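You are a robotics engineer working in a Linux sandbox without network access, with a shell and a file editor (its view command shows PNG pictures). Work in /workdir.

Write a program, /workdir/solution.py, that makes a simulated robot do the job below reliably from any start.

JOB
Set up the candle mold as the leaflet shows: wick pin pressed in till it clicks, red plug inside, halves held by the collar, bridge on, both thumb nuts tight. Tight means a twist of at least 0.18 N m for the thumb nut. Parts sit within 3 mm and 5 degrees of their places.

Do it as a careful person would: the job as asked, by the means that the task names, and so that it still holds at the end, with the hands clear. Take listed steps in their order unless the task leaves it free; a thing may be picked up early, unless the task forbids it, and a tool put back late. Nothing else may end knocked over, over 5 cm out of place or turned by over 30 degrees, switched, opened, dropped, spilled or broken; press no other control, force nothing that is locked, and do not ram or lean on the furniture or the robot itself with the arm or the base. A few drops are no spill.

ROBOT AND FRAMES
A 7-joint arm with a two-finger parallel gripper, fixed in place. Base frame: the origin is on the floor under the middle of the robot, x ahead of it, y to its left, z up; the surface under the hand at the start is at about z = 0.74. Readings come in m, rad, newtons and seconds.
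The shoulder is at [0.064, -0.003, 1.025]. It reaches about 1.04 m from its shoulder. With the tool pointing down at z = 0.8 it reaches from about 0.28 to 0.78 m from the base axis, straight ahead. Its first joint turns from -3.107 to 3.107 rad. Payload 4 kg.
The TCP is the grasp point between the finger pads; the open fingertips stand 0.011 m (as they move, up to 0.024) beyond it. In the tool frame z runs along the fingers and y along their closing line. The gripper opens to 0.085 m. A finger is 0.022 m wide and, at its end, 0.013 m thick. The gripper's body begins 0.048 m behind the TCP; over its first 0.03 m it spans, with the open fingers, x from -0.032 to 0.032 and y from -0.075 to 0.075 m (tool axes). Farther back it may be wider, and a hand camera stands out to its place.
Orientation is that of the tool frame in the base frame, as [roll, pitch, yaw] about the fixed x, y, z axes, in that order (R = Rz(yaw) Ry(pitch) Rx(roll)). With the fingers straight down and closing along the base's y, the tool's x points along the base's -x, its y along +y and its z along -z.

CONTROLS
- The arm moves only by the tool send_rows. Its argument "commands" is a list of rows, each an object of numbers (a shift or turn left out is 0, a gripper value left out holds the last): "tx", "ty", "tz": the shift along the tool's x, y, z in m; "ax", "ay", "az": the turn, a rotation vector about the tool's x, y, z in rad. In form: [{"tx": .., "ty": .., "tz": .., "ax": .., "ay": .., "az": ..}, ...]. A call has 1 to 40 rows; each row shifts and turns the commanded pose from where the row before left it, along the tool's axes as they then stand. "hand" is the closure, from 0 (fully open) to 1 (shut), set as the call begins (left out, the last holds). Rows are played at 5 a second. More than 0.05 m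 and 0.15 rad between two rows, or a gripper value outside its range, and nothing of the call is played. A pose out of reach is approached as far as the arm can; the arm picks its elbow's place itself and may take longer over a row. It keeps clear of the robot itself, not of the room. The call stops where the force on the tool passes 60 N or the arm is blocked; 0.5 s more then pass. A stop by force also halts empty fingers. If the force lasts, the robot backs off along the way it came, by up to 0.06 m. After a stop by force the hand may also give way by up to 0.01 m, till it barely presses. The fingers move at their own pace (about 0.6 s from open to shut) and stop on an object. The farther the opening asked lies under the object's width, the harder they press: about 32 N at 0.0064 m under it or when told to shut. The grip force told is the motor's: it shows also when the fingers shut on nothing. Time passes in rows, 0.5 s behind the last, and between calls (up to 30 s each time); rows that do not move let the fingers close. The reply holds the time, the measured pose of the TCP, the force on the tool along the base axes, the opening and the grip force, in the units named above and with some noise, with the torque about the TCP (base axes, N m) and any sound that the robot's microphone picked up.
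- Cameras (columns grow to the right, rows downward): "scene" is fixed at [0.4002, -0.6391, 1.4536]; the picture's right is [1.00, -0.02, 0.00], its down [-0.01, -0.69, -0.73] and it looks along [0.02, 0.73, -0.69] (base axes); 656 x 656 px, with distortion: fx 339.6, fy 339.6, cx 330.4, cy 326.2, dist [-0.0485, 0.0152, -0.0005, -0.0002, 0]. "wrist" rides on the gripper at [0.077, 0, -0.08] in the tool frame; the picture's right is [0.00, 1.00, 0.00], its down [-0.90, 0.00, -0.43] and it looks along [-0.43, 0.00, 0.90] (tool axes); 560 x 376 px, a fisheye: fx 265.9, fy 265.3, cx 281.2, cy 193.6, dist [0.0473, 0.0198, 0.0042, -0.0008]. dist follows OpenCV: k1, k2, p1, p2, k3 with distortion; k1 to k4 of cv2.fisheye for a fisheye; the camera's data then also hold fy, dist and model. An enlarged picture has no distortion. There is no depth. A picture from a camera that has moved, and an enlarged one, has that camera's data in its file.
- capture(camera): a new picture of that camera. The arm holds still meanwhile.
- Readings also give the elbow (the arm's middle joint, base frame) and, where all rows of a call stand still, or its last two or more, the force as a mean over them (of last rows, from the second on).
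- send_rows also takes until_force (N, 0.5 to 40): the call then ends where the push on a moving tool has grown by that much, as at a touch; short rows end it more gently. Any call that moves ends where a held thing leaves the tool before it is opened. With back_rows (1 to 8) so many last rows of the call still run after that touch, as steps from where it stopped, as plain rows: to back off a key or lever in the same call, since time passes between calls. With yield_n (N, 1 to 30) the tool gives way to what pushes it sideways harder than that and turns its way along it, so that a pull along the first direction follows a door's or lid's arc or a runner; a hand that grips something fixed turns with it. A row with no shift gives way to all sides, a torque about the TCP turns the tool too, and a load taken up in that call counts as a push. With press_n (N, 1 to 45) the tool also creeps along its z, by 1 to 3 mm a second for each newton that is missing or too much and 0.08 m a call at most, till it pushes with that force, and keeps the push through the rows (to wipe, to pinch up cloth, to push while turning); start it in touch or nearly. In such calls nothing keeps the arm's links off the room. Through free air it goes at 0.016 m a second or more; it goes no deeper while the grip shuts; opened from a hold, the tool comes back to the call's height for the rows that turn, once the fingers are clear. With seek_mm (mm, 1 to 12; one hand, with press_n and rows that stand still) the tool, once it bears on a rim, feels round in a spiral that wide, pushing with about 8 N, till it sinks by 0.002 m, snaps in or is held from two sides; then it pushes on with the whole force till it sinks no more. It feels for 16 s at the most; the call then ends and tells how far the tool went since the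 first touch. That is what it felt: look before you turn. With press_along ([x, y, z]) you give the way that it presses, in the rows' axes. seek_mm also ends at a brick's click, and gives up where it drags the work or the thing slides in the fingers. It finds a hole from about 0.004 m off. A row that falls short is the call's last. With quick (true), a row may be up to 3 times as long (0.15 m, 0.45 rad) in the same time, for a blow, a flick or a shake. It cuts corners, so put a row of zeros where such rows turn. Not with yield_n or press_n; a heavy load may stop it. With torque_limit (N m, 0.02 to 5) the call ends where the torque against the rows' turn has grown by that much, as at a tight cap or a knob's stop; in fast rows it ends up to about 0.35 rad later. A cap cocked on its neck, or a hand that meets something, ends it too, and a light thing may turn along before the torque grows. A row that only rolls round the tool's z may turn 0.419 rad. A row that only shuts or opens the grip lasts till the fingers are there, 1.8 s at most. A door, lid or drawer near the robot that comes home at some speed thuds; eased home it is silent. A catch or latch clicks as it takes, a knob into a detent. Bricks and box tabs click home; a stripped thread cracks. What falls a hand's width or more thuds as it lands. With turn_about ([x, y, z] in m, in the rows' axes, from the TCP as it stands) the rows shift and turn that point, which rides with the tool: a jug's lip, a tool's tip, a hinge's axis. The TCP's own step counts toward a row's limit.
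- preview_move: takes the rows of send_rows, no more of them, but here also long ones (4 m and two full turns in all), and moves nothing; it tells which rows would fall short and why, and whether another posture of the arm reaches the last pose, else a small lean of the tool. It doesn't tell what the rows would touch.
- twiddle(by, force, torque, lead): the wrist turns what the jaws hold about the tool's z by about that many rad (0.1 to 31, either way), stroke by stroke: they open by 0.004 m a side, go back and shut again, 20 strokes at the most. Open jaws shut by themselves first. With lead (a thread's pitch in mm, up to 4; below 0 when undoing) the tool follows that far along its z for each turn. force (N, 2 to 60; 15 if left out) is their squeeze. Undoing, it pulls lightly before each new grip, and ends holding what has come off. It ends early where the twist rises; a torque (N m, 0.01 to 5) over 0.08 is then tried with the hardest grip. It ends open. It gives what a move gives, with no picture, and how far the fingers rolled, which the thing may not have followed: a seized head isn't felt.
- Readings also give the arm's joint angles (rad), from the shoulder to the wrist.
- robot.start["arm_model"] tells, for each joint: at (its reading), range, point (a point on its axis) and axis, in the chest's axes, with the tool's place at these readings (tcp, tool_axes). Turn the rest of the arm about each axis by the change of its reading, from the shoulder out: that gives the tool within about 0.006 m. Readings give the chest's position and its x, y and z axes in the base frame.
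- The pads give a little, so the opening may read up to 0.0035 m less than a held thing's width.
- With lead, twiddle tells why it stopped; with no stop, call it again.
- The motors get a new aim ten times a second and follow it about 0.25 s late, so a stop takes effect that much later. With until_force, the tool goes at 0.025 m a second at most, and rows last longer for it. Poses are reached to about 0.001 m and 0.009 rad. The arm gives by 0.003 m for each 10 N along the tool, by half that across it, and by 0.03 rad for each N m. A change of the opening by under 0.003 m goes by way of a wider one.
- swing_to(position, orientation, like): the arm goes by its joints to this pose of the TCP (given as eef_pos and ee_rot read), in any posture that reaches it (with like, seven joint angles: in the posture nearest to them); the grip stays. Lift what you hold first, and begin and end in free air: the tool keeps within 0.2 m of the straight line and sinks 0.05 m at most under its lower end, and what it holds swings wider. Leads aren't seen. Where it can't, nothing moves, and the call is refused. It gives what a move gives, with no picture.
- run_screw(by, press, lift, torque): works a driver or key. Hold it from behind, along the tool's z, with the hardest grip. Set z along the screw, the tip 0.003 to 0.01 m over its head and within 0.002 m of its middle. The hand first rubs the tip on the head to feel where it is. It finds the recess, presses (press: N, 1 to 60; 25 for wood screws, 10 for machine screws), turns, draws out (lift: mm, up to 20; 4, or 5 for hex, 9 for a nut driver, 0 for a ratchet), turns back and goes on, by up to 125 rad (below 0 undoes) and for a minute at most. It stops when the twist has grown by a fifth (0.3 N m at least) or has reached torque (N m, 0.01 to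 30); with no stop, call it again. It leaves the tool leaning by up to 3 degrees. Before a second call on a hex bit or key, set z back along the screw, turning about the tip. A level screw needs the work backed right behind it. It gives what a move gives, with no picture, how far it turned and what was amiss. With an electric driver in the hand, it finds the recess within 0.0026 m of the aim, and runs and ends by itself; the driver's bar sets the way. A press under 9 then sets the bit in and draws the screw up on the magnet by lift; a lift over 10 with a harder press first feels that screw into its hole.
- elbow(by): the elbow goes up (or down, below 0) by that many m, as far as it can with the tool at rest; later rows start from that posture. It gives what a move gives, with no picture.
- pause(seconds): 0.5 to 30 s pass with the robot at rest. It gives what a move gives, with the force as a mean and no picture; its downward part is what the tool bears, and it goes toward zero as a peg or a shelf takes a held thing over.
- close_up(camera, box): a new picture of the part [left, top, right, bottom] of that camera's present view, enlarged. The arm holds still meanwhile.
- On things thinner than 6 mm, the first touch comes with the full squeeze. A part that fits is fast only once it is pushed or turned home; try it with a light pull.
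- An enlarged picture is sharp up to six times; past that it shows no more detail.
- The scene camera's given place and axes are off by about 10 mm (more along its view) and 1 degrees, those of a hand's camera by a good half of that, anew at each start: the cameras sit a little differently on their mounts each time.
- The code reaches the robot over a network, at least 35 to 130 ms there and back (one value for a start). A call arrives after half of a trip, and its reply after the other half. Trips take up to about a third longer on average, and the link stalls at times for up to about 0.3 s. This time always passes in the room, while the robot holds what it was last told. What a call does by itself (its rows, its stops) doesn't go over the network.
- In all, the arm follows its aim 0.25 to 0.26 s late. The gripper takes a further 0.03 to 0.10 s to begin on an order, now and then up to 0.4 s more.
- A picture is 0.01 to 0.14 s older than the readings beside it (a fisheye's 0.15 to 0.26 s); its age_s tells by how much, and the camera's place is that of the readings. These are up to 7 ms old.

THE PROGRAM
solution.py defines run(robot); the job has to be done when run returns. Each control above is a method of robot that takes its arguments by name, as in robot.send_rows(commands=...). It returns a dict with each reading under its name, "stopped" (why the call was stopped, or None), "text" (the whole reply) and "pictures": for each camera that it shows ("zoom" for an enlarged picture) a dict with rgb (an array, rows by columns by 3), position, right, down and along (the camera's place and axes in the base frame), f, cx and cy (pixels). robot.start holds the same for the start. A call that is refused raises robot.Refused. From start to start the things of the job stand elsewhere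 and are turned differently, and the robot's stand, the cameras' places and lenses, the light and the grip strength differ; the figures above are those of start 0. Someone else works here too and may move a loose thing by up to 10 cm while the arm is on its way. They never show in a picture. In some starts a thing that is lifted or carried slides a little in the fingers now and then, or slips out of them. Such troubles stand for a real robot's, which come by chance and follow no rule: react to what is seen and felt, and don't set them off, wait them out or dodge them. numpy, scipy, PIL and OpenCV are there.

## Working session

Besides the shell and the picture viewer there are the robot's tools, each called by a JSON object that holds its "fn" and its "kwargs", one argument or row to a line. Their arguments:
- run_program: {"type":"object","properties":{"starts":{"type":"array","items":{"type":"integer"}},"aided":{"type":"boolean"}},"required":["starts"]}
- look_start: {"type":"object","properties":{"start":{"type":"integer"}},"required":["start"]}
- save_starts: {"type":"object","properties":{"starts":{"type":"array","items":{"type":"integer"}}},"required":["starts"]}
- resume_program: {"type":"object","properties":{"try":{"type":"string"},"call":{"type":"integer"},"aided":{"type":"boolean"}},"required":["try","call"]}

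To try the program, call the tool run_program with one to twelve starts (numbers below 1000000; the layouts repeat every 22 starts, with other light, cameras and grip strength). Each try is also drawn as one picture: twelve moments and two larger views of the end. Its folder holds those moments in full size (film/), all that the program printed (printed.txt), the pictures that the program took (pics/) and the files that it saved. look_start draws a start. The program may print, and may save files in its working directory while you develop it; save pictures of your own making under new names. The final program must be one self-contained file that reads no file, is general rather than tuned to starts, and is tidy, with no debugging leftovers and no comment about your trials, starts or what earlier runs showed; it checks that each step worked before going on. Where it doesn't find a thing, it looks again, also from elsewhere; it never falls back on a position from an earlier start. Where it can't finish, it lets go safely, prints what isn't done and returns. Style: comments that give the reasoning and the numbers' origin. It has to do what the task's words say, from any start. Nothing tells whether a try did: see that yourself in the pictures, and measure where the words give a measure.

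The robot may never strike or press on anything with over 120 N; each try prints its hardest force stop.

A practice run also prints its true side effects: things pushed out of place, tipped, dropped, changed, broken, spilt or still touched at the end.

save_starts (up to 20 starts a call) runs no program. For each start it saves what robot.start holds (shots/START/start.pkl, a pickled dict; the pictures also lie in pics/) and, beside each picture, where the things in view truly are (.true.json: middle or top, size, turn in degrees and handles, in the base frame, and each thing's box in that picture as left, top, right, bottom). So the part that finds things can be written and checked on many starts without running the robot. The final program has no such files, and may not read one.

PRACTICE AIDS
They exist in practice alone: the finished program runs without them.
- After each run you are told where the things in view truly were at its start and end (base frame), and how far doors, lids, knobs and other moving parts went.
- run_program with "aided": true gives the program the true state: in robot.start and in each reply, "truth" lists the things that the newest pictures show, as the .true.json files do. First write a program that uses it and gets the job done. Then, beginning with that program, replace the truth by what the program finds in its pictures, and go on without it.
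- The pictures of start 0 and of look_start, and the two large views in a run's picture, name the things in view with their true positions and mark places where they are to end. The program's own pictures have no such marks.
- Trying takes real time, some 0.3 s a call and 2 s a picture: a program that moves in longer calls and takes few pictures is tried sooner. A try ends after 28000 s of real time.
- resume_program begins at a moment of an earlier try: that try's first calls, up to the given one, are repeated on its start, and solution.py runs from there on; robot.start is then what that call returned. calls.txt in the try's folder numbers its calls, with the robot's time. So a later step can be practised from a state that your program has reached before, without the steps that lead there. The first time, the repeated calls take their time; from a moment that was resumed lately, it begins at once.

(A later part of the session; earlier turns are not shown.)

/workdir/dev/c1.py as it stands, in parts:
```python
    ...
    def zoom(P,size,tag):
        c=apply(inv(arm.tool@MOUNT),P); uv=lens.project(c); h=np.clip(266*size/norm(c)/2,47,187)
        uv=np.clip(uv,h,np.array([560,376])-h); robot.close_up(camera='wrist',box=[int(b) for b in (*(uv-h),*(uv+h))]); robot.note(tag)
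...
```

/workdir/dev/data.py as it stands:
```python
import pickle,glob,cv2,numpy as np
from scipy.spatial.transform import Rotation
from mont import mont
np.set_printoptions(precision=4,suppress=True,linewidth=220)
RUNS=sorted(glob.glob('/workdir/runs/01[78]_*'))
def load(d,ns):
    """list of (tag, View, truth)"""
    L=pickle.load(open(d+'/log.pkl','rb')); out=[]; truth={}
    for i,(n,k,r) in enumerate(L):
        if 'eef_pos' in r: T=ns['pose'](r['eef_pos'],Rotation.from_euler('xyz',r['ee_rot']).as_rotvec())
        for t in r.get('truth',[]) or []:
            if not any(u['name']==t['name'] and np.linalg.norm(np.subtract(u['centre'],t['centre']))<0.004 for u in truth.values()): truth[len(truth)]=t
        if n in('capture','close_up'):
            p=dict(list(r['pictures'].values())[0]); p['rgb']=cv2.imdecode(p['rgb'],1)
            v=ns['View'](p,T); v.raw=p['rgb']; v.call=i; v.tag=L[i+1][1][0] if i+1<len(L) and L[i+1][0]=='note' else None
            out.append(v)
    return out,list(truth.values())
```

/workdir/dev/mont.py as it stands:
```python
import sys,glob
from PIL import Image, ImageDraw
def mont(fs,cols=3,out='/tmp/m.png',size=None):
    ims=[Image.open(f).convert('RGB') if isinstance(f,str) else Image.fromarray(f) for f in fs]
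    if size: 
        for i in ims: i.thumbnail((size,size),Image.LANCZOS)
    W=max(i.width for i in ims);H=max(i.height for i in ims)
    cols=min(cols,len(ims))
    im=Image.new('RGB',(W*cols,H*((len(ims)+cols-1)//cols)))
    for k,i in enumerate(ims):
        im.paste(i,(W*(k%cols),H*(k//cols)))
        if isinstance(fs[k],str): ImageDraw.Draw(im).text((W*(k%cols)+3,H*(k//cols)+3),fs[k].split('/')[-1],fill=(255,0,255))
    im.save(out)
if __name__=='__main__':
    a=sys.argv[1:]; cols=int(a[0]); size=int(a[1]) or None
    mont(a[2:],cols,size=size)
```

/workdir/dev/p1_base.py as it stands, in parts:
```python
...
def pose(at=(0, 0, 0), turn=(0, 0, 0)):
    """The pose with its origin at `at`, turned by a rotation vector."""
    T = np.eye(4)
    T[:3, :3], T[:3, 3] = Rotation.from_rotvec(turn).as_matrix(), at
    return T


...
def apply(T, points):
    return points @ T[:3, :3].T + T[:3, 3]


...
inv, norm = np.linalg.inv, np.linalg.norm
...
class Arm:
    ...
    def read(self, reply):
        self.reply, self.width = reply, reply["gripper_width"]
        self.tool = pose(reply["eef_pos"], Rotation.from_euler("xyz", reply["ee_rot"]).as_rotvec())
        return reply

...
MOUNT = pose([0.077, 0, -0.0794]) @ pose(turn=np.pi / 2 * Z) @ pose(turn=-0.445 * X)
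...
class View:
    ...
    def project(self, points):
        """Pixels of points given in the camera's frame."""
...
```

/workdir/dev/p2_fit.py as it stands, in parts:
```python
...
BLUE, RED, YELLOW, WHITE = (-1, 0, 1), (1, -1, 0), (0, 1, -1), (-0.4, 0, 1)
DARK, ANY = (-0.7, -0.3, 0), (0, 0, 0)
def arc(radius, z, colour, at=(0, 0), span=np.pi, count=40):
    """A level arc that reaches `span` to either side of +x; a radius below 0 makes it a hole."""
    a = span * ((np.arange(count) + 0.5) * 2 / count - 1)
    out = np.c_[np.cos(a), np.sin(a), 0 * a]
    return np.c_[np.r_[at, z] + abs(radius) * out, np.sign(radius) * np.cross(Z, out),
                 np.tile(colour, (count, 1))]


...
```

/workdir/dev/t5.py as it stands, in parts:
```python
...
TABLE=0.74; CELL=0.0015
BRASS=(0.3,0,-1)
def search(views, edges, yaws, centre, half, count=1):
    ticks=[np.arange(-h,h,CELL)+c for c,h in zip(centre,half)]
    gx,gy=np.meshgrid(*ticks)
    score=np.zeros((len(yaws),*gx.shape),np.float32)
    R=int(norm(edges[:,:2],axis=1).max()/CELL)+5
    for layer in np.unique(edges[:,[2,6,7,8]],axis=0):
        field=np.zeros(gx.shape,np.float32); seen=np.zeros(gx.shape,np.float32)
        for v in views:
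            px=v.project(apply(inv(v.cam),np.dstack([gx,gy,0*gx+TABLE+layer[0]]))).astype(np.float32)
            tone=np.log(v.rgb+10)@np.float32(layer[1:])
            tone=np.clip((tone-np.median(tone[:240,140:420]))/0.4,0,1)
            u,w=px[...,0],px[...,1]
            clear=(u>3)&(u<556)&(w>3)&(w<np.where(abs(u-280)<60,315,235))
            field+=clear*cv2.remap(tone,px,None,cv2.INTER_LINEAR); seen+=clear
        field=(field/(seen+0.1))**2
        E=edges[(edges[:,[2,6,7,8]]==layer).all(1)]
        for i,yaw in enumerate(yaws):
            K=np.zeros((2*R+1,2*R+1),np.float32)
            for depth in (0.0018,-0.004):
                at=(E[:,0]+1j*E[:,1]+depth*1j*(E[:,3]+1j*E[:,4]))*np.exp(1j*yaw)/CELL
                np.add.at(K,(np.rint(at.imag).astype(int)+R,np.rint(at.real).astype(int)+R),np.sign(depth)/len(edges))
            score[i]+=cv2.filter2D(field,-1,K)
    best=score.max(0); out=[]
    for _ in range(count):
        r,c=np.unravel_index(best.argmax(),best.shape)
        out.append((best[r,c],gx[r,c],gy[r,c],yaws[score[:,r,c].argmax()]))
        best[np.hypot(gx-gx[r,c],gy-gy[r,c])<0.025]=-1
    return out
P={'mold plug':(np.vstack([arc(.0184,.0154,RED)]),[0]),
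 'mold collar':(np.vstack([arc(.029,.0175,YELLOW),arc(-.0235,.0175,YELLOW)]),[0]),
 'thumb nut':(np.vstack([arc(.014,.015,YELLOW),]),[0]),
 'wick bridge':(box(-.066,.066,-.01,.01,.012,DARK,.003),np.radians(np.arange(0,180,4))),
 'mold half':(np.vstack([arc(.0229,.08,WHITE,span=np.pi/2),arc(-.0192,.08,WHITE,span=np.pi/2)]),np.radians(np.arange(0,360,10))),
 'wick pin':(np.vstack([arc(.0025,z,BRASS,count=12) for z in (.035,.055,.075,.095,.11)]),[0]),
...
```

```bash
cd /workdir/dev; python3 - <<'E'
s=open('t5.py').read()
a=s.index('def search'); b=s.index("P={")
s=s[:a]+'''def search(views, edges, yaws, centre, half, count=1):
    gx,gy=np.meshgrid(*[np.arange(-h,h,CELL)+c for c,h in zip(centre,half)])
    layers,layer_of=np.unique(edges[:,[2,6,7,8]],axis=0,return_inverse=True)
    R=int(norm(edges[:,:2],axis=1).max()/CELL)+6; maps=[]
    for layer in layers:
        field=np.zeros(gx.shape,np.float32); seen=np.zeros(gx.shape,np.float32)
        for v in views:
            px=v.project(apply(inv(v.cam),np.dstack([gx,gy,0*gx+TABLE+layer[0]]))).astype(np.float32)
            tone=np.log(v.rgb+10)@np.float32(layer[1:])
            tone=np.clip((tone-np.median(tone[:240,140:420]))/0.4,0,1)
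            u,w=px[...,0],px[...,1]
            clear=(u>3)&(u<556)&(w>3)&(w<np.where(abs(u-280)<60,315,235))
            field+=clear*cv2.remap(tone,px,None,cv2.INTER_LINEAR); seen+=clear
        maps.append(np.pad((field/(seen+0.1))**2,R))
    at,inward=edges[:,0]+1j*edges[:,1],1j*(edges[:,3]+1j*edges[:,4])
    side=np.rint(np.angle(inward)*2/np.pi).astype(int)%4
    H,W=gx.shape; scores=[]
    for yaw in yaws:
        sums=np.zeros((4,H,W),np.float32)
        for depth,op in ((0.0018,np.add),(-0.005,np.subtract)):
            for p,s,l in zip((at+depth*inward)*np.exp(1j*yaw)/CELL,side,layer_of):
                r,c=round(p.imag)+R,round(p.real)+R
                op(sums[s],maps[l][r:r+H,c:c+W],out=sums[s])
        sums/=np.bincount(side)[:,None,None]
        scores.append((sums.min(0)+sums.mean(0))/2)
    score=np.array(scores)
    best=score.max(0); out=[]
    for _ in range(count):
        r,c=np.unravel_index(best.argmax(),best.shape)
        out.append((best[r,c],gx[r,c],gy[r,c],yaws[score[:,r,c].argmax()]))
        best[np.hypot(gx-gx[r,c],gy-gy[r,c])<0.025]=-1
    return out
'''+s[b:]
s=s.replace("arc(.014,.015,YELLOW),","arc(.0135,.013,(-.3,1.3,-1.3)),").replace(".012,DARK,.003",".010,DARK,.005")
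open('t5.py','w').write(s)
E
python3 t5.py  'mold collar' 'thumb nut' 'wick bridge' > /tmp/a.txt & python3 t5.py 'mold half' 'wick pin' 'mold foot' > /tmp/b.txt; wait; cat /tmp/a.txt /tmp/b.txt | cut -c5-
```

```text
 collar
start1  | 0.60 2.0mm   99 | 0.12 clay bird | 0.08 mold collar 0.5s
start12  | 0.54 3.2mm   54 | 0.09 clay bird | 0.07 mold collar 0.3s
start4  | 0.65 2.1mm   15 | 0.13 clay bird | 0.07 mold collar 0.3s
start7  | 0.78 0.5mm  101 | 0.11 clay bird | 0.08 mold collar 0.3s
start22  | 0.75 0.7mm -116 | 0.12 clay bird | 0.08 mold collar 0.2s
start24  | 0.80 1.0mm   86 | 0.10 clay bird | 0.09 mold collar 0.3s
start27  | 0.79 1.5mm   13 | 0.12 clay bird | 0.09 clay bird 0.3s
start28  | 0.60 1.1mm -102 | 0.09 clay bird | 0.08 mold collar 0.3s
start30  | 0.74 0.7mm  -29 | 0.12 clay bird | 0.08 mold collar 0.3s
start31  | 0.74 1.1mm   77 | 0.11 clay bird | 0.08 mold collar 0.3s
start32  | 0.65 1.6mm -109 | 0.11 clay bird | 0.08 mold collar 0.3s
start33  | 0.73 1.5mm  -15 | 0.12 clay bird | 0.08 mold collar 0.3s
start35  | 0.78 3.4mm -173 | 0.11 clay bird | 0.08 mold collar 0.3s
start36  | 0.72 4.1mm   42 | 0.11 clay bird | 0.11 leaflet 0.3s
start37  | 0.61 2.9mm   15 | 0.12 clay bird | 0.08 clay bird 0.3s
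b nut
start1  | 0.86 1.8mm  -91 | 0.68 1.5mm -124 | 0.46 clay bird | 0.36 clay bowl be 0.3s
start12  | 0.78 2.5mm  -93 | 0.72 2.1mm  150 | 0.39 clay bird | 0.31 clay bowl be 0.2s
start4  | 0.83 1.1mm  -31 | 0.72 1.4mm   80 | 0.46 clay bird | 0.35 clay bowl be 0.3s
start7  | 0.77 1.4mm  147 | 0.62 1.6mm   72 | 0.48 clay bird | 0.37 clay bowl be 0.3s
start22  | 0.86 0.7mm  170 | 0.69 2.0mm   24 | 0.43 clay bird | 0.36 clay bowl be 0.2s
start24  | 0.85 1.6mm   89 | 0.85 0.7mm   38 | 0.45 clay bird | 0.40 clay bowl be 0.2s
start27  | 0.82 2.7mm  -40 | 0.77 2.8mm  -11 | 0.47 clay bird | 0.37 clay bowl be 0.2s
start28  | 0.69 2.2mm -151 | 0.53 2.7mm -121 | 0.40 clay bird | 0.31 clay bowl be 0.3s
start30  | 0.78 1.4mm -174 | 0.41 clay bird | 0.38 1.1mm   13 | 0.32 clay bowl be 0.2s
start31  | 0.75 1.8mm   55 | 0.56 1.5mm   63 | 0.44 clay bird | 0.41 clay bowl be 0.3s
start32  | 0.77 2.2mm  132 | 0.63 1.6mm  -38 | 0.44 clay bird | 0.35 clay bowl be 0.3s
start33  | 0.72 2.1mm   66 | 0.54 0.7mm  137 | 0.50 clay bird | 0.37 clay bowl be 0.2s
start35  | 0.74 2.0mm   99 | 0.73 3.0mm   15 | 0.43 clay bird | 0.34 clay bowl be 0.3s
start36  | 0.78 2.5mm -133 | 0.65 2.0mm -128 | 0.48 clay bird | 0.37 clay bowl be 0.3s
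start37  | 0.55 1.6mm  -83 | 0.42 clay bird | 0.40 1.6mm -159 | 0.35 clay bowl be 0.3s
 bridge
start1  | 0.55 2.5mm  179 | 0.25 clay wheel b | 0.22 clay wheel b 1.5s
start12  | 0.43 0.0mm -180 | 0.31 clay wheel b | 0.31 wick pin 1.3s
start4  | 0.51 4.0mm    0 | 0.29 mold half | 0.26 clay wheel b 1.7s
start7  | 0.63 2.1mm    0 | 0.29 clay bowl be | 0.29 clay wheel b 1.3s
start22  | 0.55 0.7mm   -1 | 0.30 clay wheel b | 0.24 clay bowl be 1.5s
start24  | 0.60 0.5mm    0 | 0.27 clay bowl be | 0.25 totem foot 1.3s
start27  | 0.61 1.5mm   -2 | 0.27 clay wheel b | 0.25 clay bowl be 1.4s
start28  | 0.48 0.7mm    0 | 0.33 wick pin | 0.31 mold plug 1.2s
start30  | 0.68 0.7mm    0 | 0.30 clay wheel b | 0.28 mold half 1.3s
start31  | 0.62 1.4mm    0 | 0.26 clay wheel b | 0.25 clay bowl be 1.2s
start32  | 0.55 2.5mm  179 | 0.30 clay bowl be | 0.29 clay wheel b 1.4s
start33  | 0.59 1.6mm -180 | 0.29 clay bowl be | 0.29 clay wheel b 1.4s
start35  | 0.61 2.9mm    0 | 0.28 clay bowl be | 0.24 clay barrel  1.4s
start36  | 0.58 1.1mm -180 | 0.28 clay bowl be | 0.27 clay wheel b 1.2s
start37  | 0.60 1.6mm    0 | 0.31 clay wheel b | 0.25 clay bowl be 1.4s
 half
start1  | 0.84 1.5mm    0 | 0.56 1.5mm    1 | 0.20 leaflet | 0.20 leaflet 1.5s
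start12  | 0.81 1.1mm    3 | 0.70 1.5mm    0 | 0.28 leaflet | 0.23 leaflet 1.2s
start4  | 0.79 1.1mm   -2 | 0.58 0.9mm   -6 | 0.26 mold half | 0.26 leaflet 1.1s
start7  | 0.74 1.5mm    0 | 0.69 0.9mm   -1 | 0.30 wick pin | 0.28 mold half 1.1s
start22  | 0.85 0.9mm    0 | 0.63 0.9mm    3 | 0.28 wick pin | 0.27 clay bird 1.2s
start24  | 0.84 0.7mm    6 | 0.75 0.7mm    2 | 0.22 leaflet | 0.21 leaflet 1.1s
start27  | 0.90 1.1mm   -3 | 0.70 0.3mm   -3 | 0.26 leaflet | 0.25 leaflet 1.0s
start28  | 0.85 1.1mm    2 | 0.78 0.7mm   -1 | 0.24 leaflet | 0.24 leaflet 1.1s
start30  | 0.83 0.4mm   -3 | 0.59 1.2mm   -7 | 0.24 leaflet | 0.22 leaflet 1.1s
start31  | 0.70 0.2mm    2 | 0.66 1.1mm   -6 | 0.24 clay bird | 0.23 clay ball be 1.1s
start32  | 0.76 1.6mm    4 | 0.63 1.5mm   -3 | 0.29 clay bird | 0.25 leaflet 1.2s
start33  | 0.86 0.1mm   -2 | 0.64 1.2mm    4 | 0.38 leaflet | 0.29 leaflet 1.1s
start35  | 0.85 0.6mm    0 | 0.78 1.1mm    0 | 0.26 leaflet | 0.24 leaflet 1.1s
start36  | 0.77 0.9mm    2 | 0.74 1.4mm    0 | 0.30 leaflet | 0.26 wick pin 1.2s
start37  | 0.66 0.9mm    5 | 0.64 0.6mm    2 | 0.25 leaflet | 0.24 leaflet 1.2s
 pin
start1  | 0.72 2.1mm -180 | 0.26 clay bird | 0.24 leaflet 1.2s
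start12  | 0.84 0.7mm -180 | 0.30 clay bird | 0.24 clay bird 1.3s
start4  | 0.72 2.1mm -180 | 0.35 wick pin | 0.30 mold collar 1.3s
start7  | 0.78 0.7mm -180 | 0.33 clay bird | 0.25 leaflet 1.2s
start22  | 0.69 1.1mm -180 | 0.33 mold half | 0.32 clay bird 1.2s
start24  | 0.72 0.7mm -180 | 0.37 leaflet | 0.28 clay bird 1.2s
start27  | 0.74 1.1mm -180 | 0.30 mold half | 0.29 mold half 1.2s
start28  | 0.84 0.7mm -180 | 0.34 clay bird | 0.21 wick pin 1.2s
start30  | 0.77 1.8mm -180 | 0.28 clay bird | 0.27 clay barrel  1.2s
start31  | 0.74 0.7mm -180 | 0.32 mold collar | 0.25 mold plug 1.2s
start32  | 0.79 2.0mm -180 | 0.29 clay bird | 0.25 clay bird 1.1s
start33  | 0.71 1.1mm -180 | 0.29 clay bird | 0.22 clay bird 1.2s
start35  | 0.79 0.5mm -180 | 0.39 mold collar | 0.30 clay bird 1.1s
start36  | 0.78 0.7mm -180 | 0.26 leaflet | 0.25 leaflet 1.2s
start37  | 0.75 0.5mm -180 | 0.29 mold plug | 0.26 clay bird 1.2s
 foot
start1  | 0.79 0.5mm   90 | 0.19 mold foot | 0.18 mold foot 2.1s
start12  | 0.85 1.0mm   90 | 0.20 mold foot | 0.19 mold foot 2.2s
start4  | 0.85 1.6mm   90 | 0.19 mold foot | 0.18 mold foot 2.1s
start7  | 0.89 0.5mm   90 | 0.20 mold foot | 0.19 mold foot 2.1s
start22  | 0.85 0.5mm   90 | 0.19 mold foot | 0.19 mold foot 2.2s
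start24  | 0.85 0.7mm   90 | 0.20 mold foot | 0.18 mold foot 2.2s
start27  | 0.81 1.0mm   90 | 0.19 mold foot | 0.19 mold foot 2.3s
start28  | 0.86 0.5mm   90 | 0.20 mold foot | 0.20 mold foot 2.1s
start30  | 0.85 1.1mm   90 | 0.19 mold foot | 0.19 mold foot 2.2s
start31  | 0.83 1.4mm   90 | 0.19 mold foot | 0.19 mold foot 2.1s
start32  | 0.88 1.1mm   90 | 0.20 mold foot | 0.19 mold foot 2.3s
start33  | 0.86 0.5mm   90 | 0.20 mold foot | 0.19 mold foot 2.3s
start35  | 0.87 0.7mm   90 | 0.20 mold foot | 0.19 mold foot 2.3s
start36  | 0.90 0.5mm   90 | 0.20 mold foot | 0.19 mold foot 2.4s
start37  | 0.87 1.1mm   90 | 0.19 mold foot | 0.18 mold foot 2.7s
```

```bash
cd /workdir/dev; cat > v3.py <<'E'
from data import *
exec(open('p1_base.py').read()); exec(open('p2_fit.py').read())
import sys
CAL=pickle.load(open('calib.pkl','rb'))
ims=[]
for d in RUNS:
  if not d[-2:] in ('30','37','28','31','36','t1'): continue
  V,T=load(d,globals()); x=CAL[d,'eef'][0]
  for t in T:
    if t['name']=='thumb nut' or (d[-2:]=='30' and t['name'] in('clay bird','clay ball bead','clay barrel bead')):
      row=[]
      for v in V:
        if v.tag in('first','survey'):
          u,w=v.project(apply(inv(v.tool@MOUNT@pose(x[4:7],x[7:10])),np.array(t['centre'])))
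          row.append(cv2.resize(cv2.getRectSubPix(v.raw,(50,50),(u,w)),(100,100)) if 0<u<560 and 0<w<376 else np.zeros((100,100,3),np.uint8))
      ims.append(np.hstack(row))
mont(ims,2)
E
python3 v3.py
```

```text
(no output)
```

View /tmp/m.png

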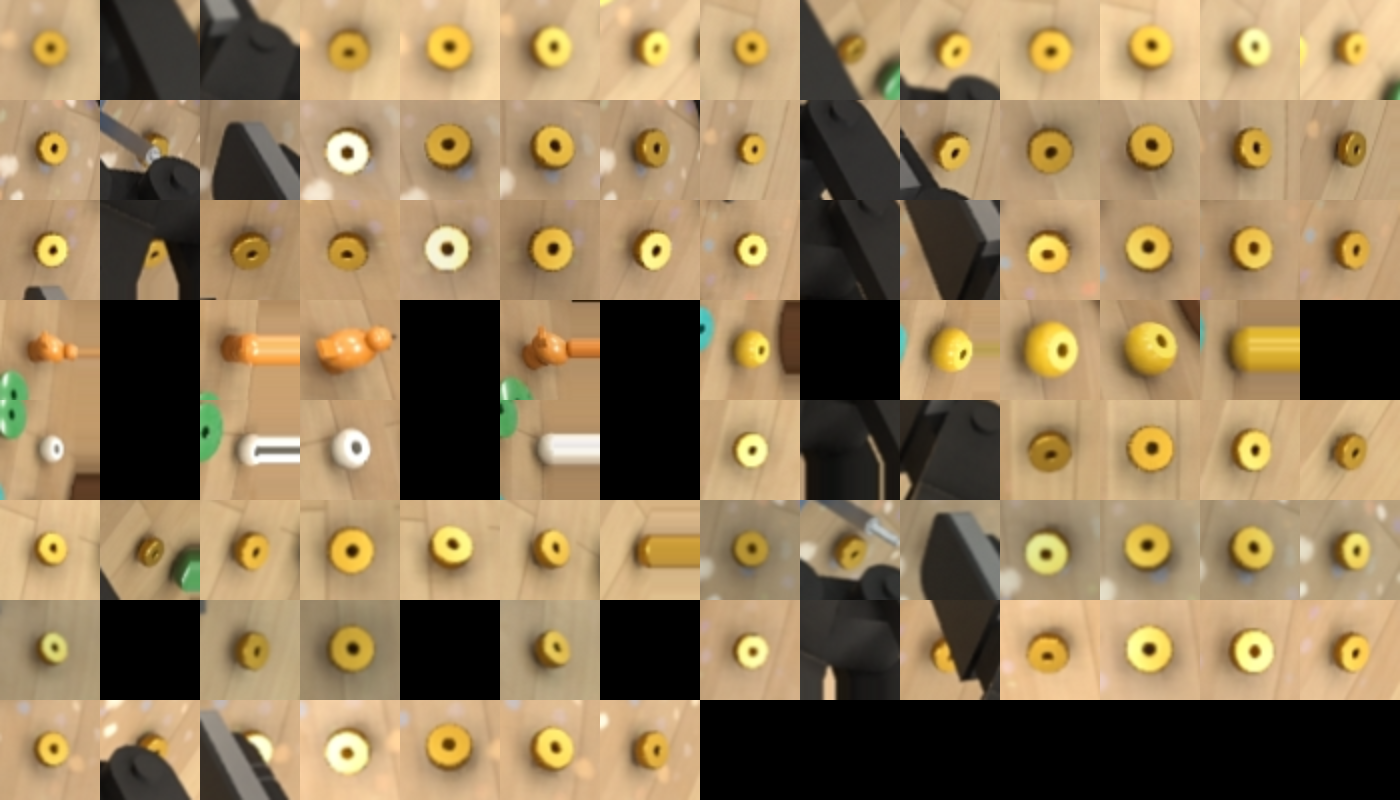

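```bash
cd /workdir/dev; python3 - <<'E'
s=open('t5.py').read()
s=s.replace("    H,W=gx.shape; scores","    side=np.unique(np.c_[side,edges[:,6:]],axis=0,return_inverse=True)[1]\n    H,W=gx.shape; scores").replace("np.zeros((4,H,W)","np.zeros((side.max()+1,H,W)")
s=s.replace("arc(.0135,.013,(-.3,1.3,-1.3)),","arc(.0135,.013,(0,1.3,-1.3)),arc(.003,.014,DARK,count=12)")
open('t5.py','w').write(s)
E
python3 t5.py 'thumb nut' | cut -c5-; sed -i 's/(sums.min(0)+sums.mean(0))\/2/np.exp(np.log(np.maximum(sums,0.02)).mean(0))/' t5.py;  python3 t5.py  'mold collar' 'thumb nut' 'wick bridge' > /tmp/a.txt & python3 t5.py 'mold half' 'wick pin'  > /tmp/b.txt; wait; cat /tmp/a.txt /tmp/b.txt | cut -c5- | sed 's/[0-9.]*mm *[-0-9]*/ok/g'
```

```text
b nut
start1  | 0.72 1.8mm  -91 | 0.53 1.5mm -124 | 0.16 leaflet | 0.16 leaflet 0.7s
start12  | 0.79 0.5mm  -93 | 0.77 1.5mm  150 | 0.21 mold plug | 0.19 clay bird 0.5s
start4  | 0.80 0.7mm  -31 | 0.72 1.1mm   80 | 0.20 mold plug | 0.17 mold half 0.5s
start7  | 0.82 0.7mm  147 | 0.78 0.5mm   72 | 0.18 mold collar | 0.18 mold plug 0.6s
start22  | 0.90 1.1mm  170 | 0.71 1.6mm   24 | 0.20 leaflet | 0.19 mold plug 0.7s
start24  | 0.86 1.8mm   89 | 0.82 1.1mm   38 | 0.20 mold plug | 0.19 clay bird 0.5s
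start27  | 0.81 1.4mm  -40 | 0.75 2.1mm  -11 | 0.20 mold plug | 0.18 mold half 0.5s
start28  | 0.73 2.1mm -151 | 0.63 1.4mm -121 | 0.19 clay bird | 0.19 mold plug 0.5s
start30  | 0.74 1.4mm -174 | 0.56 1.1mm   13 | 0.21 mold plug | 0.18 mold half 0.6s
start31  | 0.78 0.5mm   55 | 0.68 0.0mm   63 | 0.20 mold plug | 0.18 leaflet 0.6s
start32  | 0.80 2.1mm  132 | 0.74 1.6mm  -38 | 0.20 mold plug | 0.19 leaflet 0.5s
start33  | 0.78 1.1mm   66 | 0.66 0.7mm  137 | 0.20 mold plug | 0.18 mold collar 0.5s
start35  | 0.72 1.6mm   15 | 0.64 1.8mm   99 | 0.22 mold plug | 0.19 mold collar 0.5s
start36  | 0.64 1.1mm -133 | 0.53 1.0mm -128 | 0.18 mold plug | 0.18 leaflet 0.5s
start37  | 0.63 1.0mm  -83 | 0.53 1.0mm -159 | 0.22 mold plug | 0.17 mold plug 0.5s
 collar
start1  | 0.64 ok | 0.14 clay bird | 0.09 mold collar 0.4s
start12  | 0.60 ok | 0.10 clay bird | 0.08 mold collar 0.3s
start4  | 0.70 ok | 0.15 clay bird | 0.09 clay bird 0.3s
start7  | 0.81 ok | 0.13 clay bird | 0.10 mold collar 0.3s
start22  | 0.77 ok | 0.14 clay bird | 0.10 clay bird 0.3s
start24  | 0.82 ok | 0.11 clay bird | 0.10 mold collar 0.3s
start27  | 0.82 ok | 0.15 clay bird | 0.10 clay bird 0.3s
start28  | 0.69 ok | 0.10 clay bird | 0.09 mold collar 0.3s
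start30  | 0.77 ok | 0.15 clay bird | 0.09 mold collar 0.3s
start31  | 0.76 ok | 0.13 clay bird | 0.09 mold collar 0.3s
start32  | 0.68 ok | 0.13 clay bird | 0.10 clay bird 0.3s
start33  | 0.77 ok | 0.13 clay bird | 0.09 mold collar 0.3s
start35  | 0.81 ok | 0.12 clay bird | 0.10 mold collar 0.3s
start36  | 0.79 ok | 0.13 leaflet | 0.12 clay bird 0.3s
start37  | 0.64 ok | 0.15 clay bird | 0.09 clay bird 0.3s
b nut
start1  | 0.80 ok | 0.62 ok | 0.20 mold collar | 0.19 mold collar 0.5s
start12  | 0.86 ok | 0.86 ok | 0.25 clay bird | 0.20 mold collar 0.5s
start4  | 0.85 ok | 0.81 ok | 0.20 clay bird | 0.19 mold collar 0.5s
start7  | 0.87 ok | 0.85 ok | 0.23 mold collar | 0.21 clay ball be 0.5s
start22  | 0.93 ok | 0.83 ok | 0.20 mold collar | 0.20 clay ball be 0.5s
start24  | 0.90 ok | 0.88 ok | 0.20 clay ball be | 0.20 mold collar 0.6s
start27  | 0.86 ok | 0.82 ok | 0.20 mold collar | 0.20 mold collar 0.6s
start28  | 0.86 ok | 0.75 ok | 0.25 clay bird | 0.22 mold collar 0.5s
start30  | 0.83 ok | 0.67 ok | 0.20 clay bird | 0.19 mold collar 0.6s
start31  | 0.83 ok | 0.76 ok | 0.21 clay bird | 0.21 clay ball be 0.6s
start32  | 0.89 ok | 0.79 ok | 0.21 mold collar | 0.21 mold collar 0.7s
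start33  | 0.87 ok | 0.72 ok | 0.25 clay ball be | 0.23 mold collar 0.7s
start35  | 0.78 ok | 0.73 ok | 0.24 mold collar | 0.21 mold collar 0.5s
start36  | 0.77 ok | 0.64 ok | 0.24 leaflet | 0.22 mold collar 0.5s
start37  | 0.74 ok | 0.67 ok | 0.21 clay bird | 0.19 mold collar 0.6s
 bridge
start1  | 0.63 ok | 0.28 clay wheel b | 0.25 clay wheel b 1.5s
start12  | 0.55 ok | 0.38 wick pin | 0.36 clay bowl be 1.5s
start4  | 0.60 ok | 0.32 mold half | 0.29 clay wheel b 1.5s
start7  | 0.74 ok | 0.36 clay bowl be | 0.30 clay wheel b 1.8s
start22  | 0.68 ok | 0.33 clay wheel b | 0.28 clay bowl be 1.5s
start24  | 0.66 ok | 0.32 clay bowl be | 0.30 totem foot 2.3s
start27  | 0.67 ok | 0.32 clay bowl be | 0.28 mold half 1.8s
start28  | 0.63 ok | 0.38 clay bowl be | 0.36 wick pin 1.7s
start30  | 0.74 ok | 0.34 clay bowl be | 0.32 mold half 1.6s
start31  | 0.70 ok | 0.30 clay bowl be | 0.28 clay bowl be 1.6s
start32  | 0.67 ok | 0.36 clay bowl be | 0.31 clay wheel b 1.4s
start33  | 0.65 ok | 0.35 clay bowl be | 0.31 clay wheel b 1.7s
start35  | 0.68 ok | 0.34 clay bowl be | 0.30 clay wheel b 1.4s
start36  | 0.64 ok | 0.33 clay bowl be | 0.30 clay wheel b 1.4s
start37  | 0.67 ok | 0.35 clay wheel b | 0.32 clay bowl be 1.3s
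 half
start1  | 0.86 ok | 0.59 ok | 0.23 leaflet | 0.23 leaflet 1.6s
start12  | 0.84 ok | 0.72 ok | 0.31 leaflet | 0.25 leaflet 1.2s
start4  | 0.81 ok | 0.60 ok | 0.28 mold half | 0.28 leaflet 1.3s
start7  | 0.75 ok | 0.71 ok | 0.32 wick pin | 0.30 mold half 1.2s
start22  | 0.86 ok | 0.64 ok | 0.30 clay bird | 0.30 clay bird 1.2s
start24  | 0.87 ok | 0.78 ok | 0.26 leaflet | 0.24 clay bird 1.2s
start27  | 0.92 ok | 0.71 ok | 0.29 leaflet | 0.28 leaflet 1.2s
start28  | 0.85 ok | 0.79 ok | 0.27 leaflet | 0.26 leaflet 1.4s
start30  | 0.83 ok | 0.61 ok | 0.26 leaflet | 0.25 leaflet 1.2s
start31  | 0.71 ok | 0.66 ok | 0.27 clay bird | 0.24 clay ball be 1.3s
start32  | 0.77 ok | 0.66 ok | 0.33 clay bird | 0.27 leaflet 1.2s
start33  | 0.86 ok | 0.66 ok | 0.43 leaflet | 0.32 leaflet 1.2s
start35  | 0.87 ok | 0.78 ok | 0.28 leaflet | 0.26 leaflet 1.2s
start36  | 0.79 ok | 0.77 ok | 0.35 leaflet | 0.28 wick pin 1.2s
start37  | 0.69 ok | 0.65 ok | 0.28 leaflet | 0.27 leaflet 1.4s
 pin
start1  | 0.75 ok | 0.29 clay bird | 0.27 leaflet 1.5s
start12  | 0.86 ok | 0.33 clay bird | 0.28 mold half 1.6s
start4  | 0.75 ok | 0.38 mold collar | 0.36 wick pin 1.7s
start7  | 0.81 ok | 0.35 clay bird | 0.27 leaflet 1.5s
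start22  | 0.72 ok | 0.43 mold half | 0.42 mold half 1.4s
start24  | 0.76 ok | 0.42 leaflet | 0.31 clay bird 1.4s
start27  | 0.76 ok | 0.40 mold half | 0.37 mold half 1.4s
start28  | 0.87 ok | 0.37 clay bird | 0.27 clay bird 1.3s
start30  | 0.79 ok | 0.34 mold half | 0.32 clay bird 1.3s
start31  | 0.76 ok | 0.41 mold collar | 0.32 mold plug 1.5s
start32  | 0.81 ok | 0.34 clay bird | 0.27 clay bird 1.3s
start33  | 0.74 ok | 0.33 clay bird | 0.24 leaflet 1.3s
start35  | 0.81 ok | 0.43 mold collar | 0.33 clay bird 1.4s
start36  | 0.80 ok | 0.28 leaflet | 0.27 clay bird 1.2s
start37  | 0.76 ok | 0.38 mold plug | 0.28 clay bird 1.2s
```

```bash
cd /workdir/runs; for d in 006 009 011 012 013 015; do echo $d; ls ${d}_start2/pics | grep png | tr '\n' ' '; echo; done; python3 /workdir/dev/mont.py 7 270 $(ls 009_start2/pics/*zoom.png 011_start2/pics/*zoom.png 012_start2/pics/*zoom.png 013_start2/pics/*zoom.png 015_start2/pics/*zoom.png| head -42)
```

```text
006
000_scene.png 000_wrist.png 005_zoom.png 007_zoom.png 013_zoom.png 015_zoom.png 017_zoom.png 018_zoom.png 025_zoom.png 026_zoom.png 027_zoom.png 
009
029_zoom.png 049_zoom.png 052_zoom.png 056_zoom.png 061_zoom.png 065_zoom.png 066_zoom.png 070_zoom.png 075_zoom.png 076_zoom.png 
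011
079_zoom.png 107_zoom.png 111_zoom.png 115_zoom.png 122_zoom.png 124_zoom.png 130_zoom.png 131_zoom.png 136_zoom.png 137_zoom.png 140_zoom.png 145_zoom.png 147_zoom.png 156_zoom.png 157_zoom.png 162_zoom.png 163_zoom.png 
012
165_zoom.png 169_zoom.png 175_zoom.png 180_zoom.png 181_zoom.png 183_zoom.png 187_zoom.png 190_zoom.png 194_zoom.png 198_zoom.png 199_zoom.png 201_zoom.png 
013
203_zoom.png 206_zoom.png 209_zoom.png 214_zoom.png 220_zoom.png 221_zoom.png 223_zoom.png 226_zoom.png 229_zoom.png 232_zoom.png 234_zoom.png 
015
240_zoom.png 242_zoom.png 244_zoom.png 246_zoom.png 248_zoom.png 250_zoom.png 252_zoom.png 254_zoom.png 256_zoom.png 258_zoom.png 260_zoom.png 262_zoom.png 265_zoom.png 267_zoom.png 269_zoom.png 272_zoom.png 
```

View /tmp/m.png

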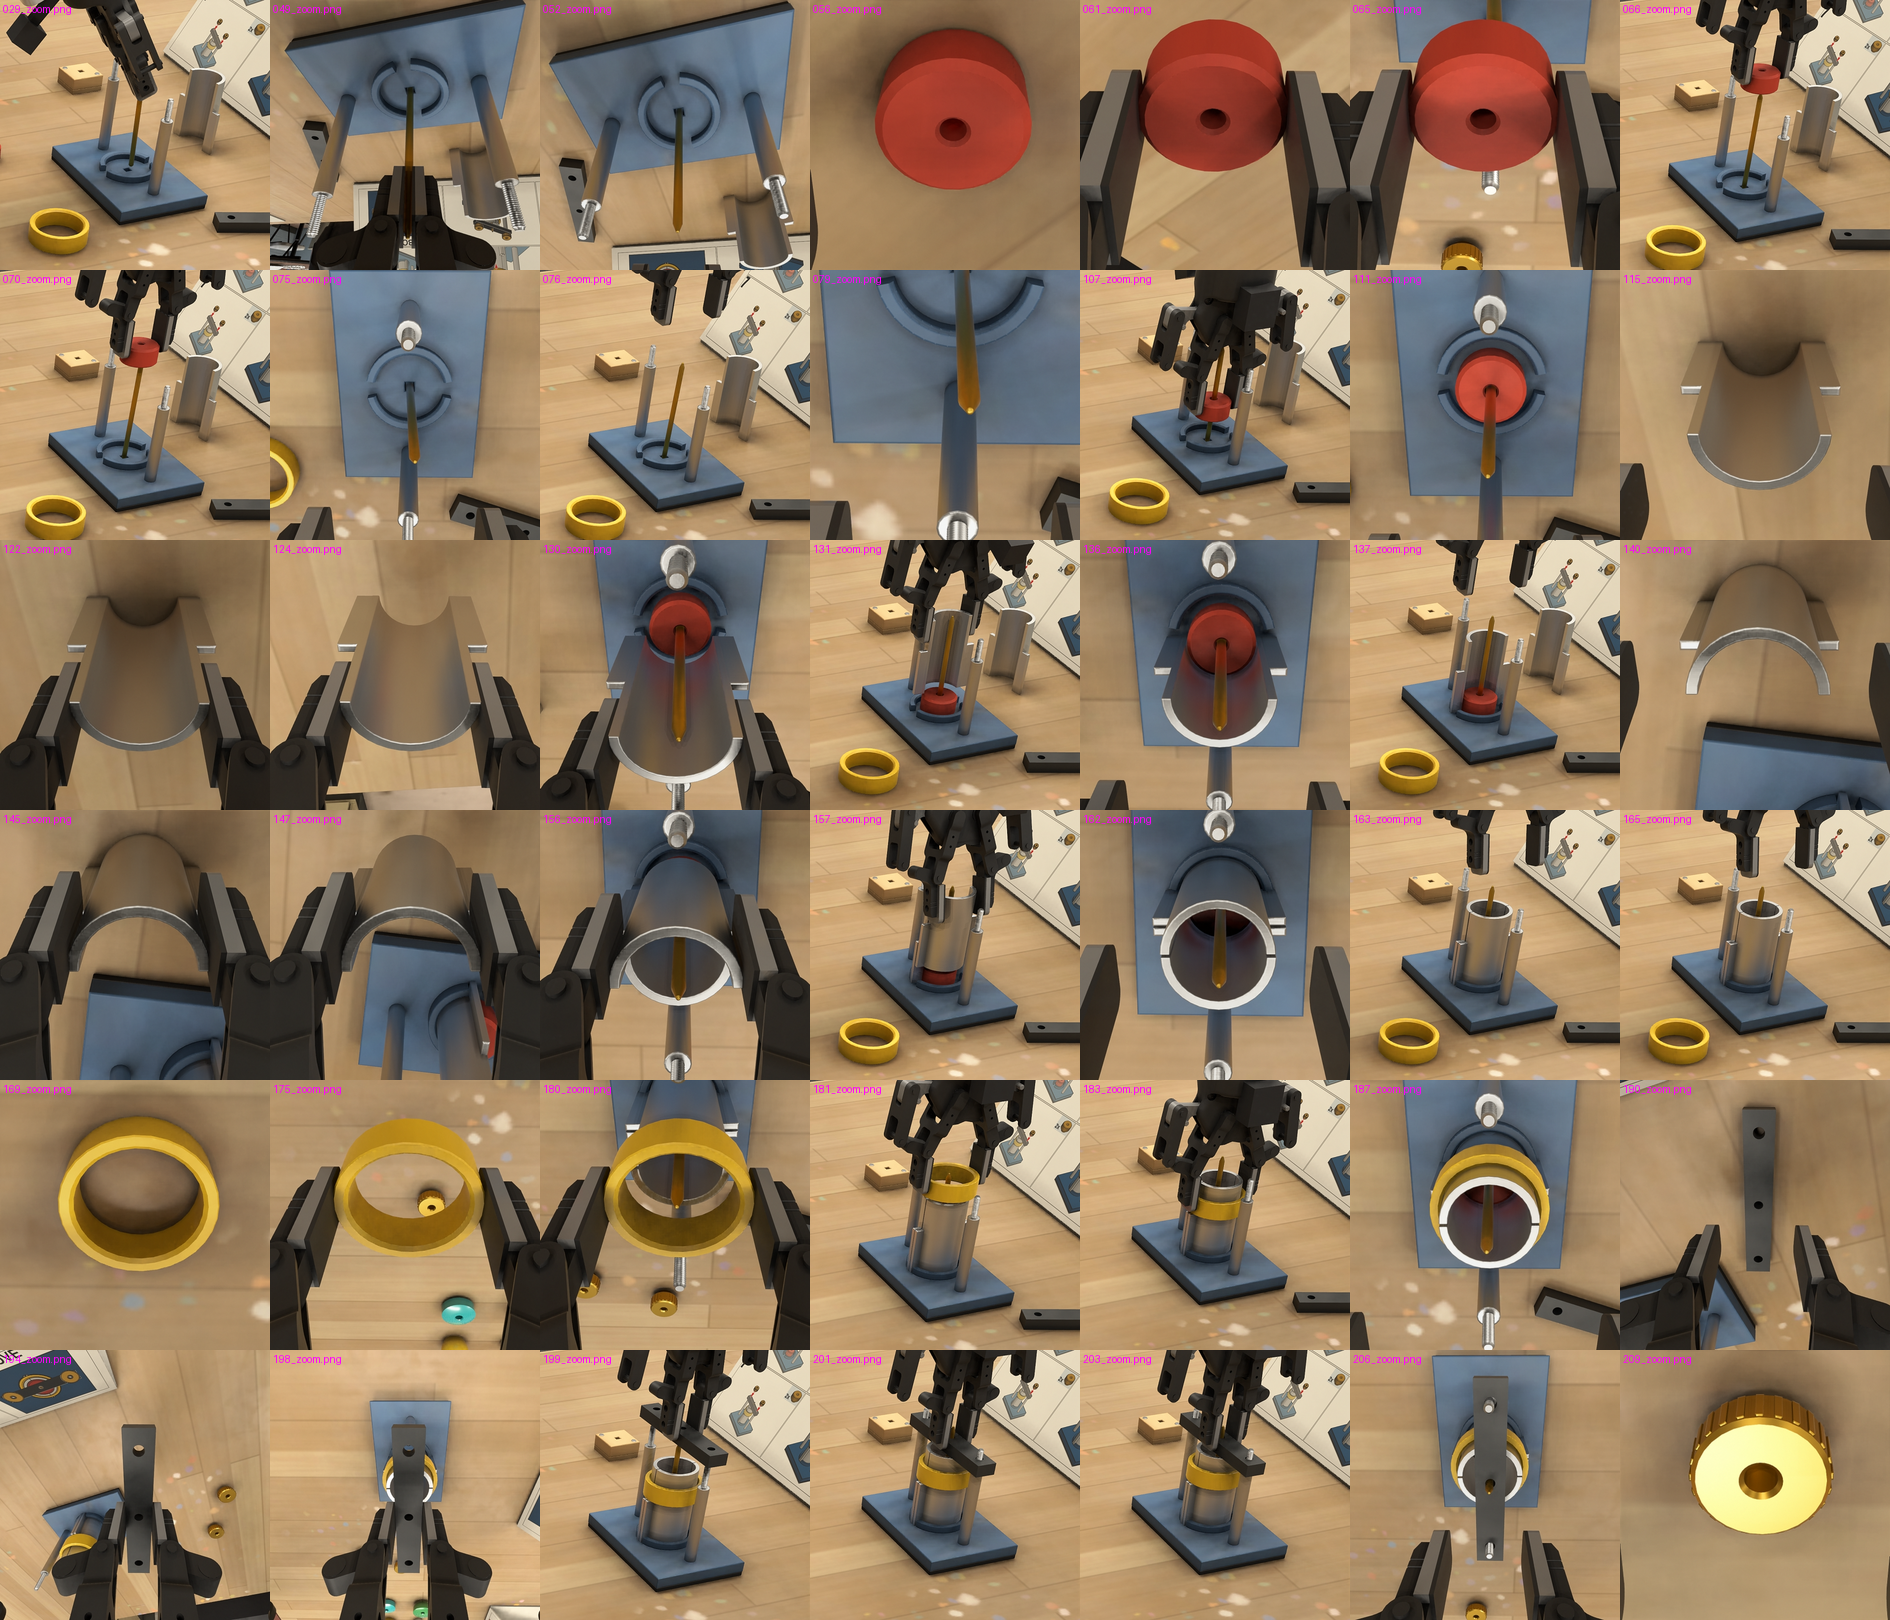

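```bash
cd /workdir/dev; python3 - <<'E'
import pickle,numpy as np
np.set_printoptions(precision=1,suppress=True,linewidth=200)
C=pickle.load(open('calib.pkl','rb'))
for (d,m),(x,off,F0) in C.items():
    if m=='eef': print(d[14:],x[10:]*1e3,x[3]*1e3, (F0[2]+x[2])*1e3)
L=pickle.load(open('/workdir/runs/018_start24/log.pkl','rb'))
print([r for n,k,r in L if 'truth' in r][3]['truth'][:2])
E
cat > v4.py <<'E'
from data import *
exec(open('p1_base.py').read()); exec(open('p2_fit.py').read())
V,T=load(RUNS[5],globals())
v=[v for v in V if v.tag=='wick pin'][1]
a=cv2.imread('/workdir/runs/009_start2/pics/049_zoom.png')[...,::-1]
import glob
f=sorted(glob.glob('/workdir/runs/006_start2/pics/*zoom.png'))
mont([v.raw,a.copy(),*f[2:8],'/workdir/runs/013_start2/pics/214_zoom.png'],3)
E
python3 v4.py
```

```text
017_start1 [-0.8  0.6 -3.5] 0.01749024180243766 755.0247392077921
017_start12 [-0.3  0.2  0.3] -1.1185393926093175 755.4532526845317
017_start4 [ 0.5 -0.6 -1.4] 2.4550774036896232 755.6348710581344
017_start7 [-0.4 -0.5 -0.5] -1.548860738613847 755.8231686810288
018_start22 [-0.5  0.1 -3.1] -2.2404109543765447 755.2801000431423
018_start24 [ 0.3 -0.3 -0.7] 1.9599018133432173 755.4101235240963
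018_start25 [0.4 1.5 0.9] 4.979069802498792 747.283553284688
018_start27 [ 1.1 -0.3  0.1] 2.827171156306931 755.2826978303052
018_start28 [-0.7 -0.4 -1.4] -1.8528684683586867 755.8891017355719
018_start30 [0.5 0.1 1.5] 0.4288748856408264 755.3286595327521
018_start31 [-0.1 -1.  -1.5] -2.3704514165512753 755.4055107651468
018_start32 [ 1.4 -0.3  2.6] 6.474918625699263 755.8015182403874
018_start33 [ 0.7 -0.5 -0.5] -1.0138613423416107 755.2998140999965
018_start35 [ 0.3 -0.7 -0.1] 0.506486893752015 755.476674516589
018_start36 [ 0.2 -1.2  2.9] 0.8139732519431286 755.7084214198437
018_start37 [-0.7 -0.3  1. ] -0.430521695227966 755.9060203286587
[{'name': 'mold plug', 'centre': [0.519, 0.32, 0.749], 'size': [0.037, 0.037, 0.018], 'yaw': 5.0, 'tilt': 0, 'foot_top_z': [0.74, 0.758]}, {'name': 'mold half', 'centre': [0.767, 0.276, 0.78], 'size': [0.023, 0.062, 0.08], 'yaw': 7.0, 'tilt': 0, 'foot_top_z': [0.74, 0.82]}]
```

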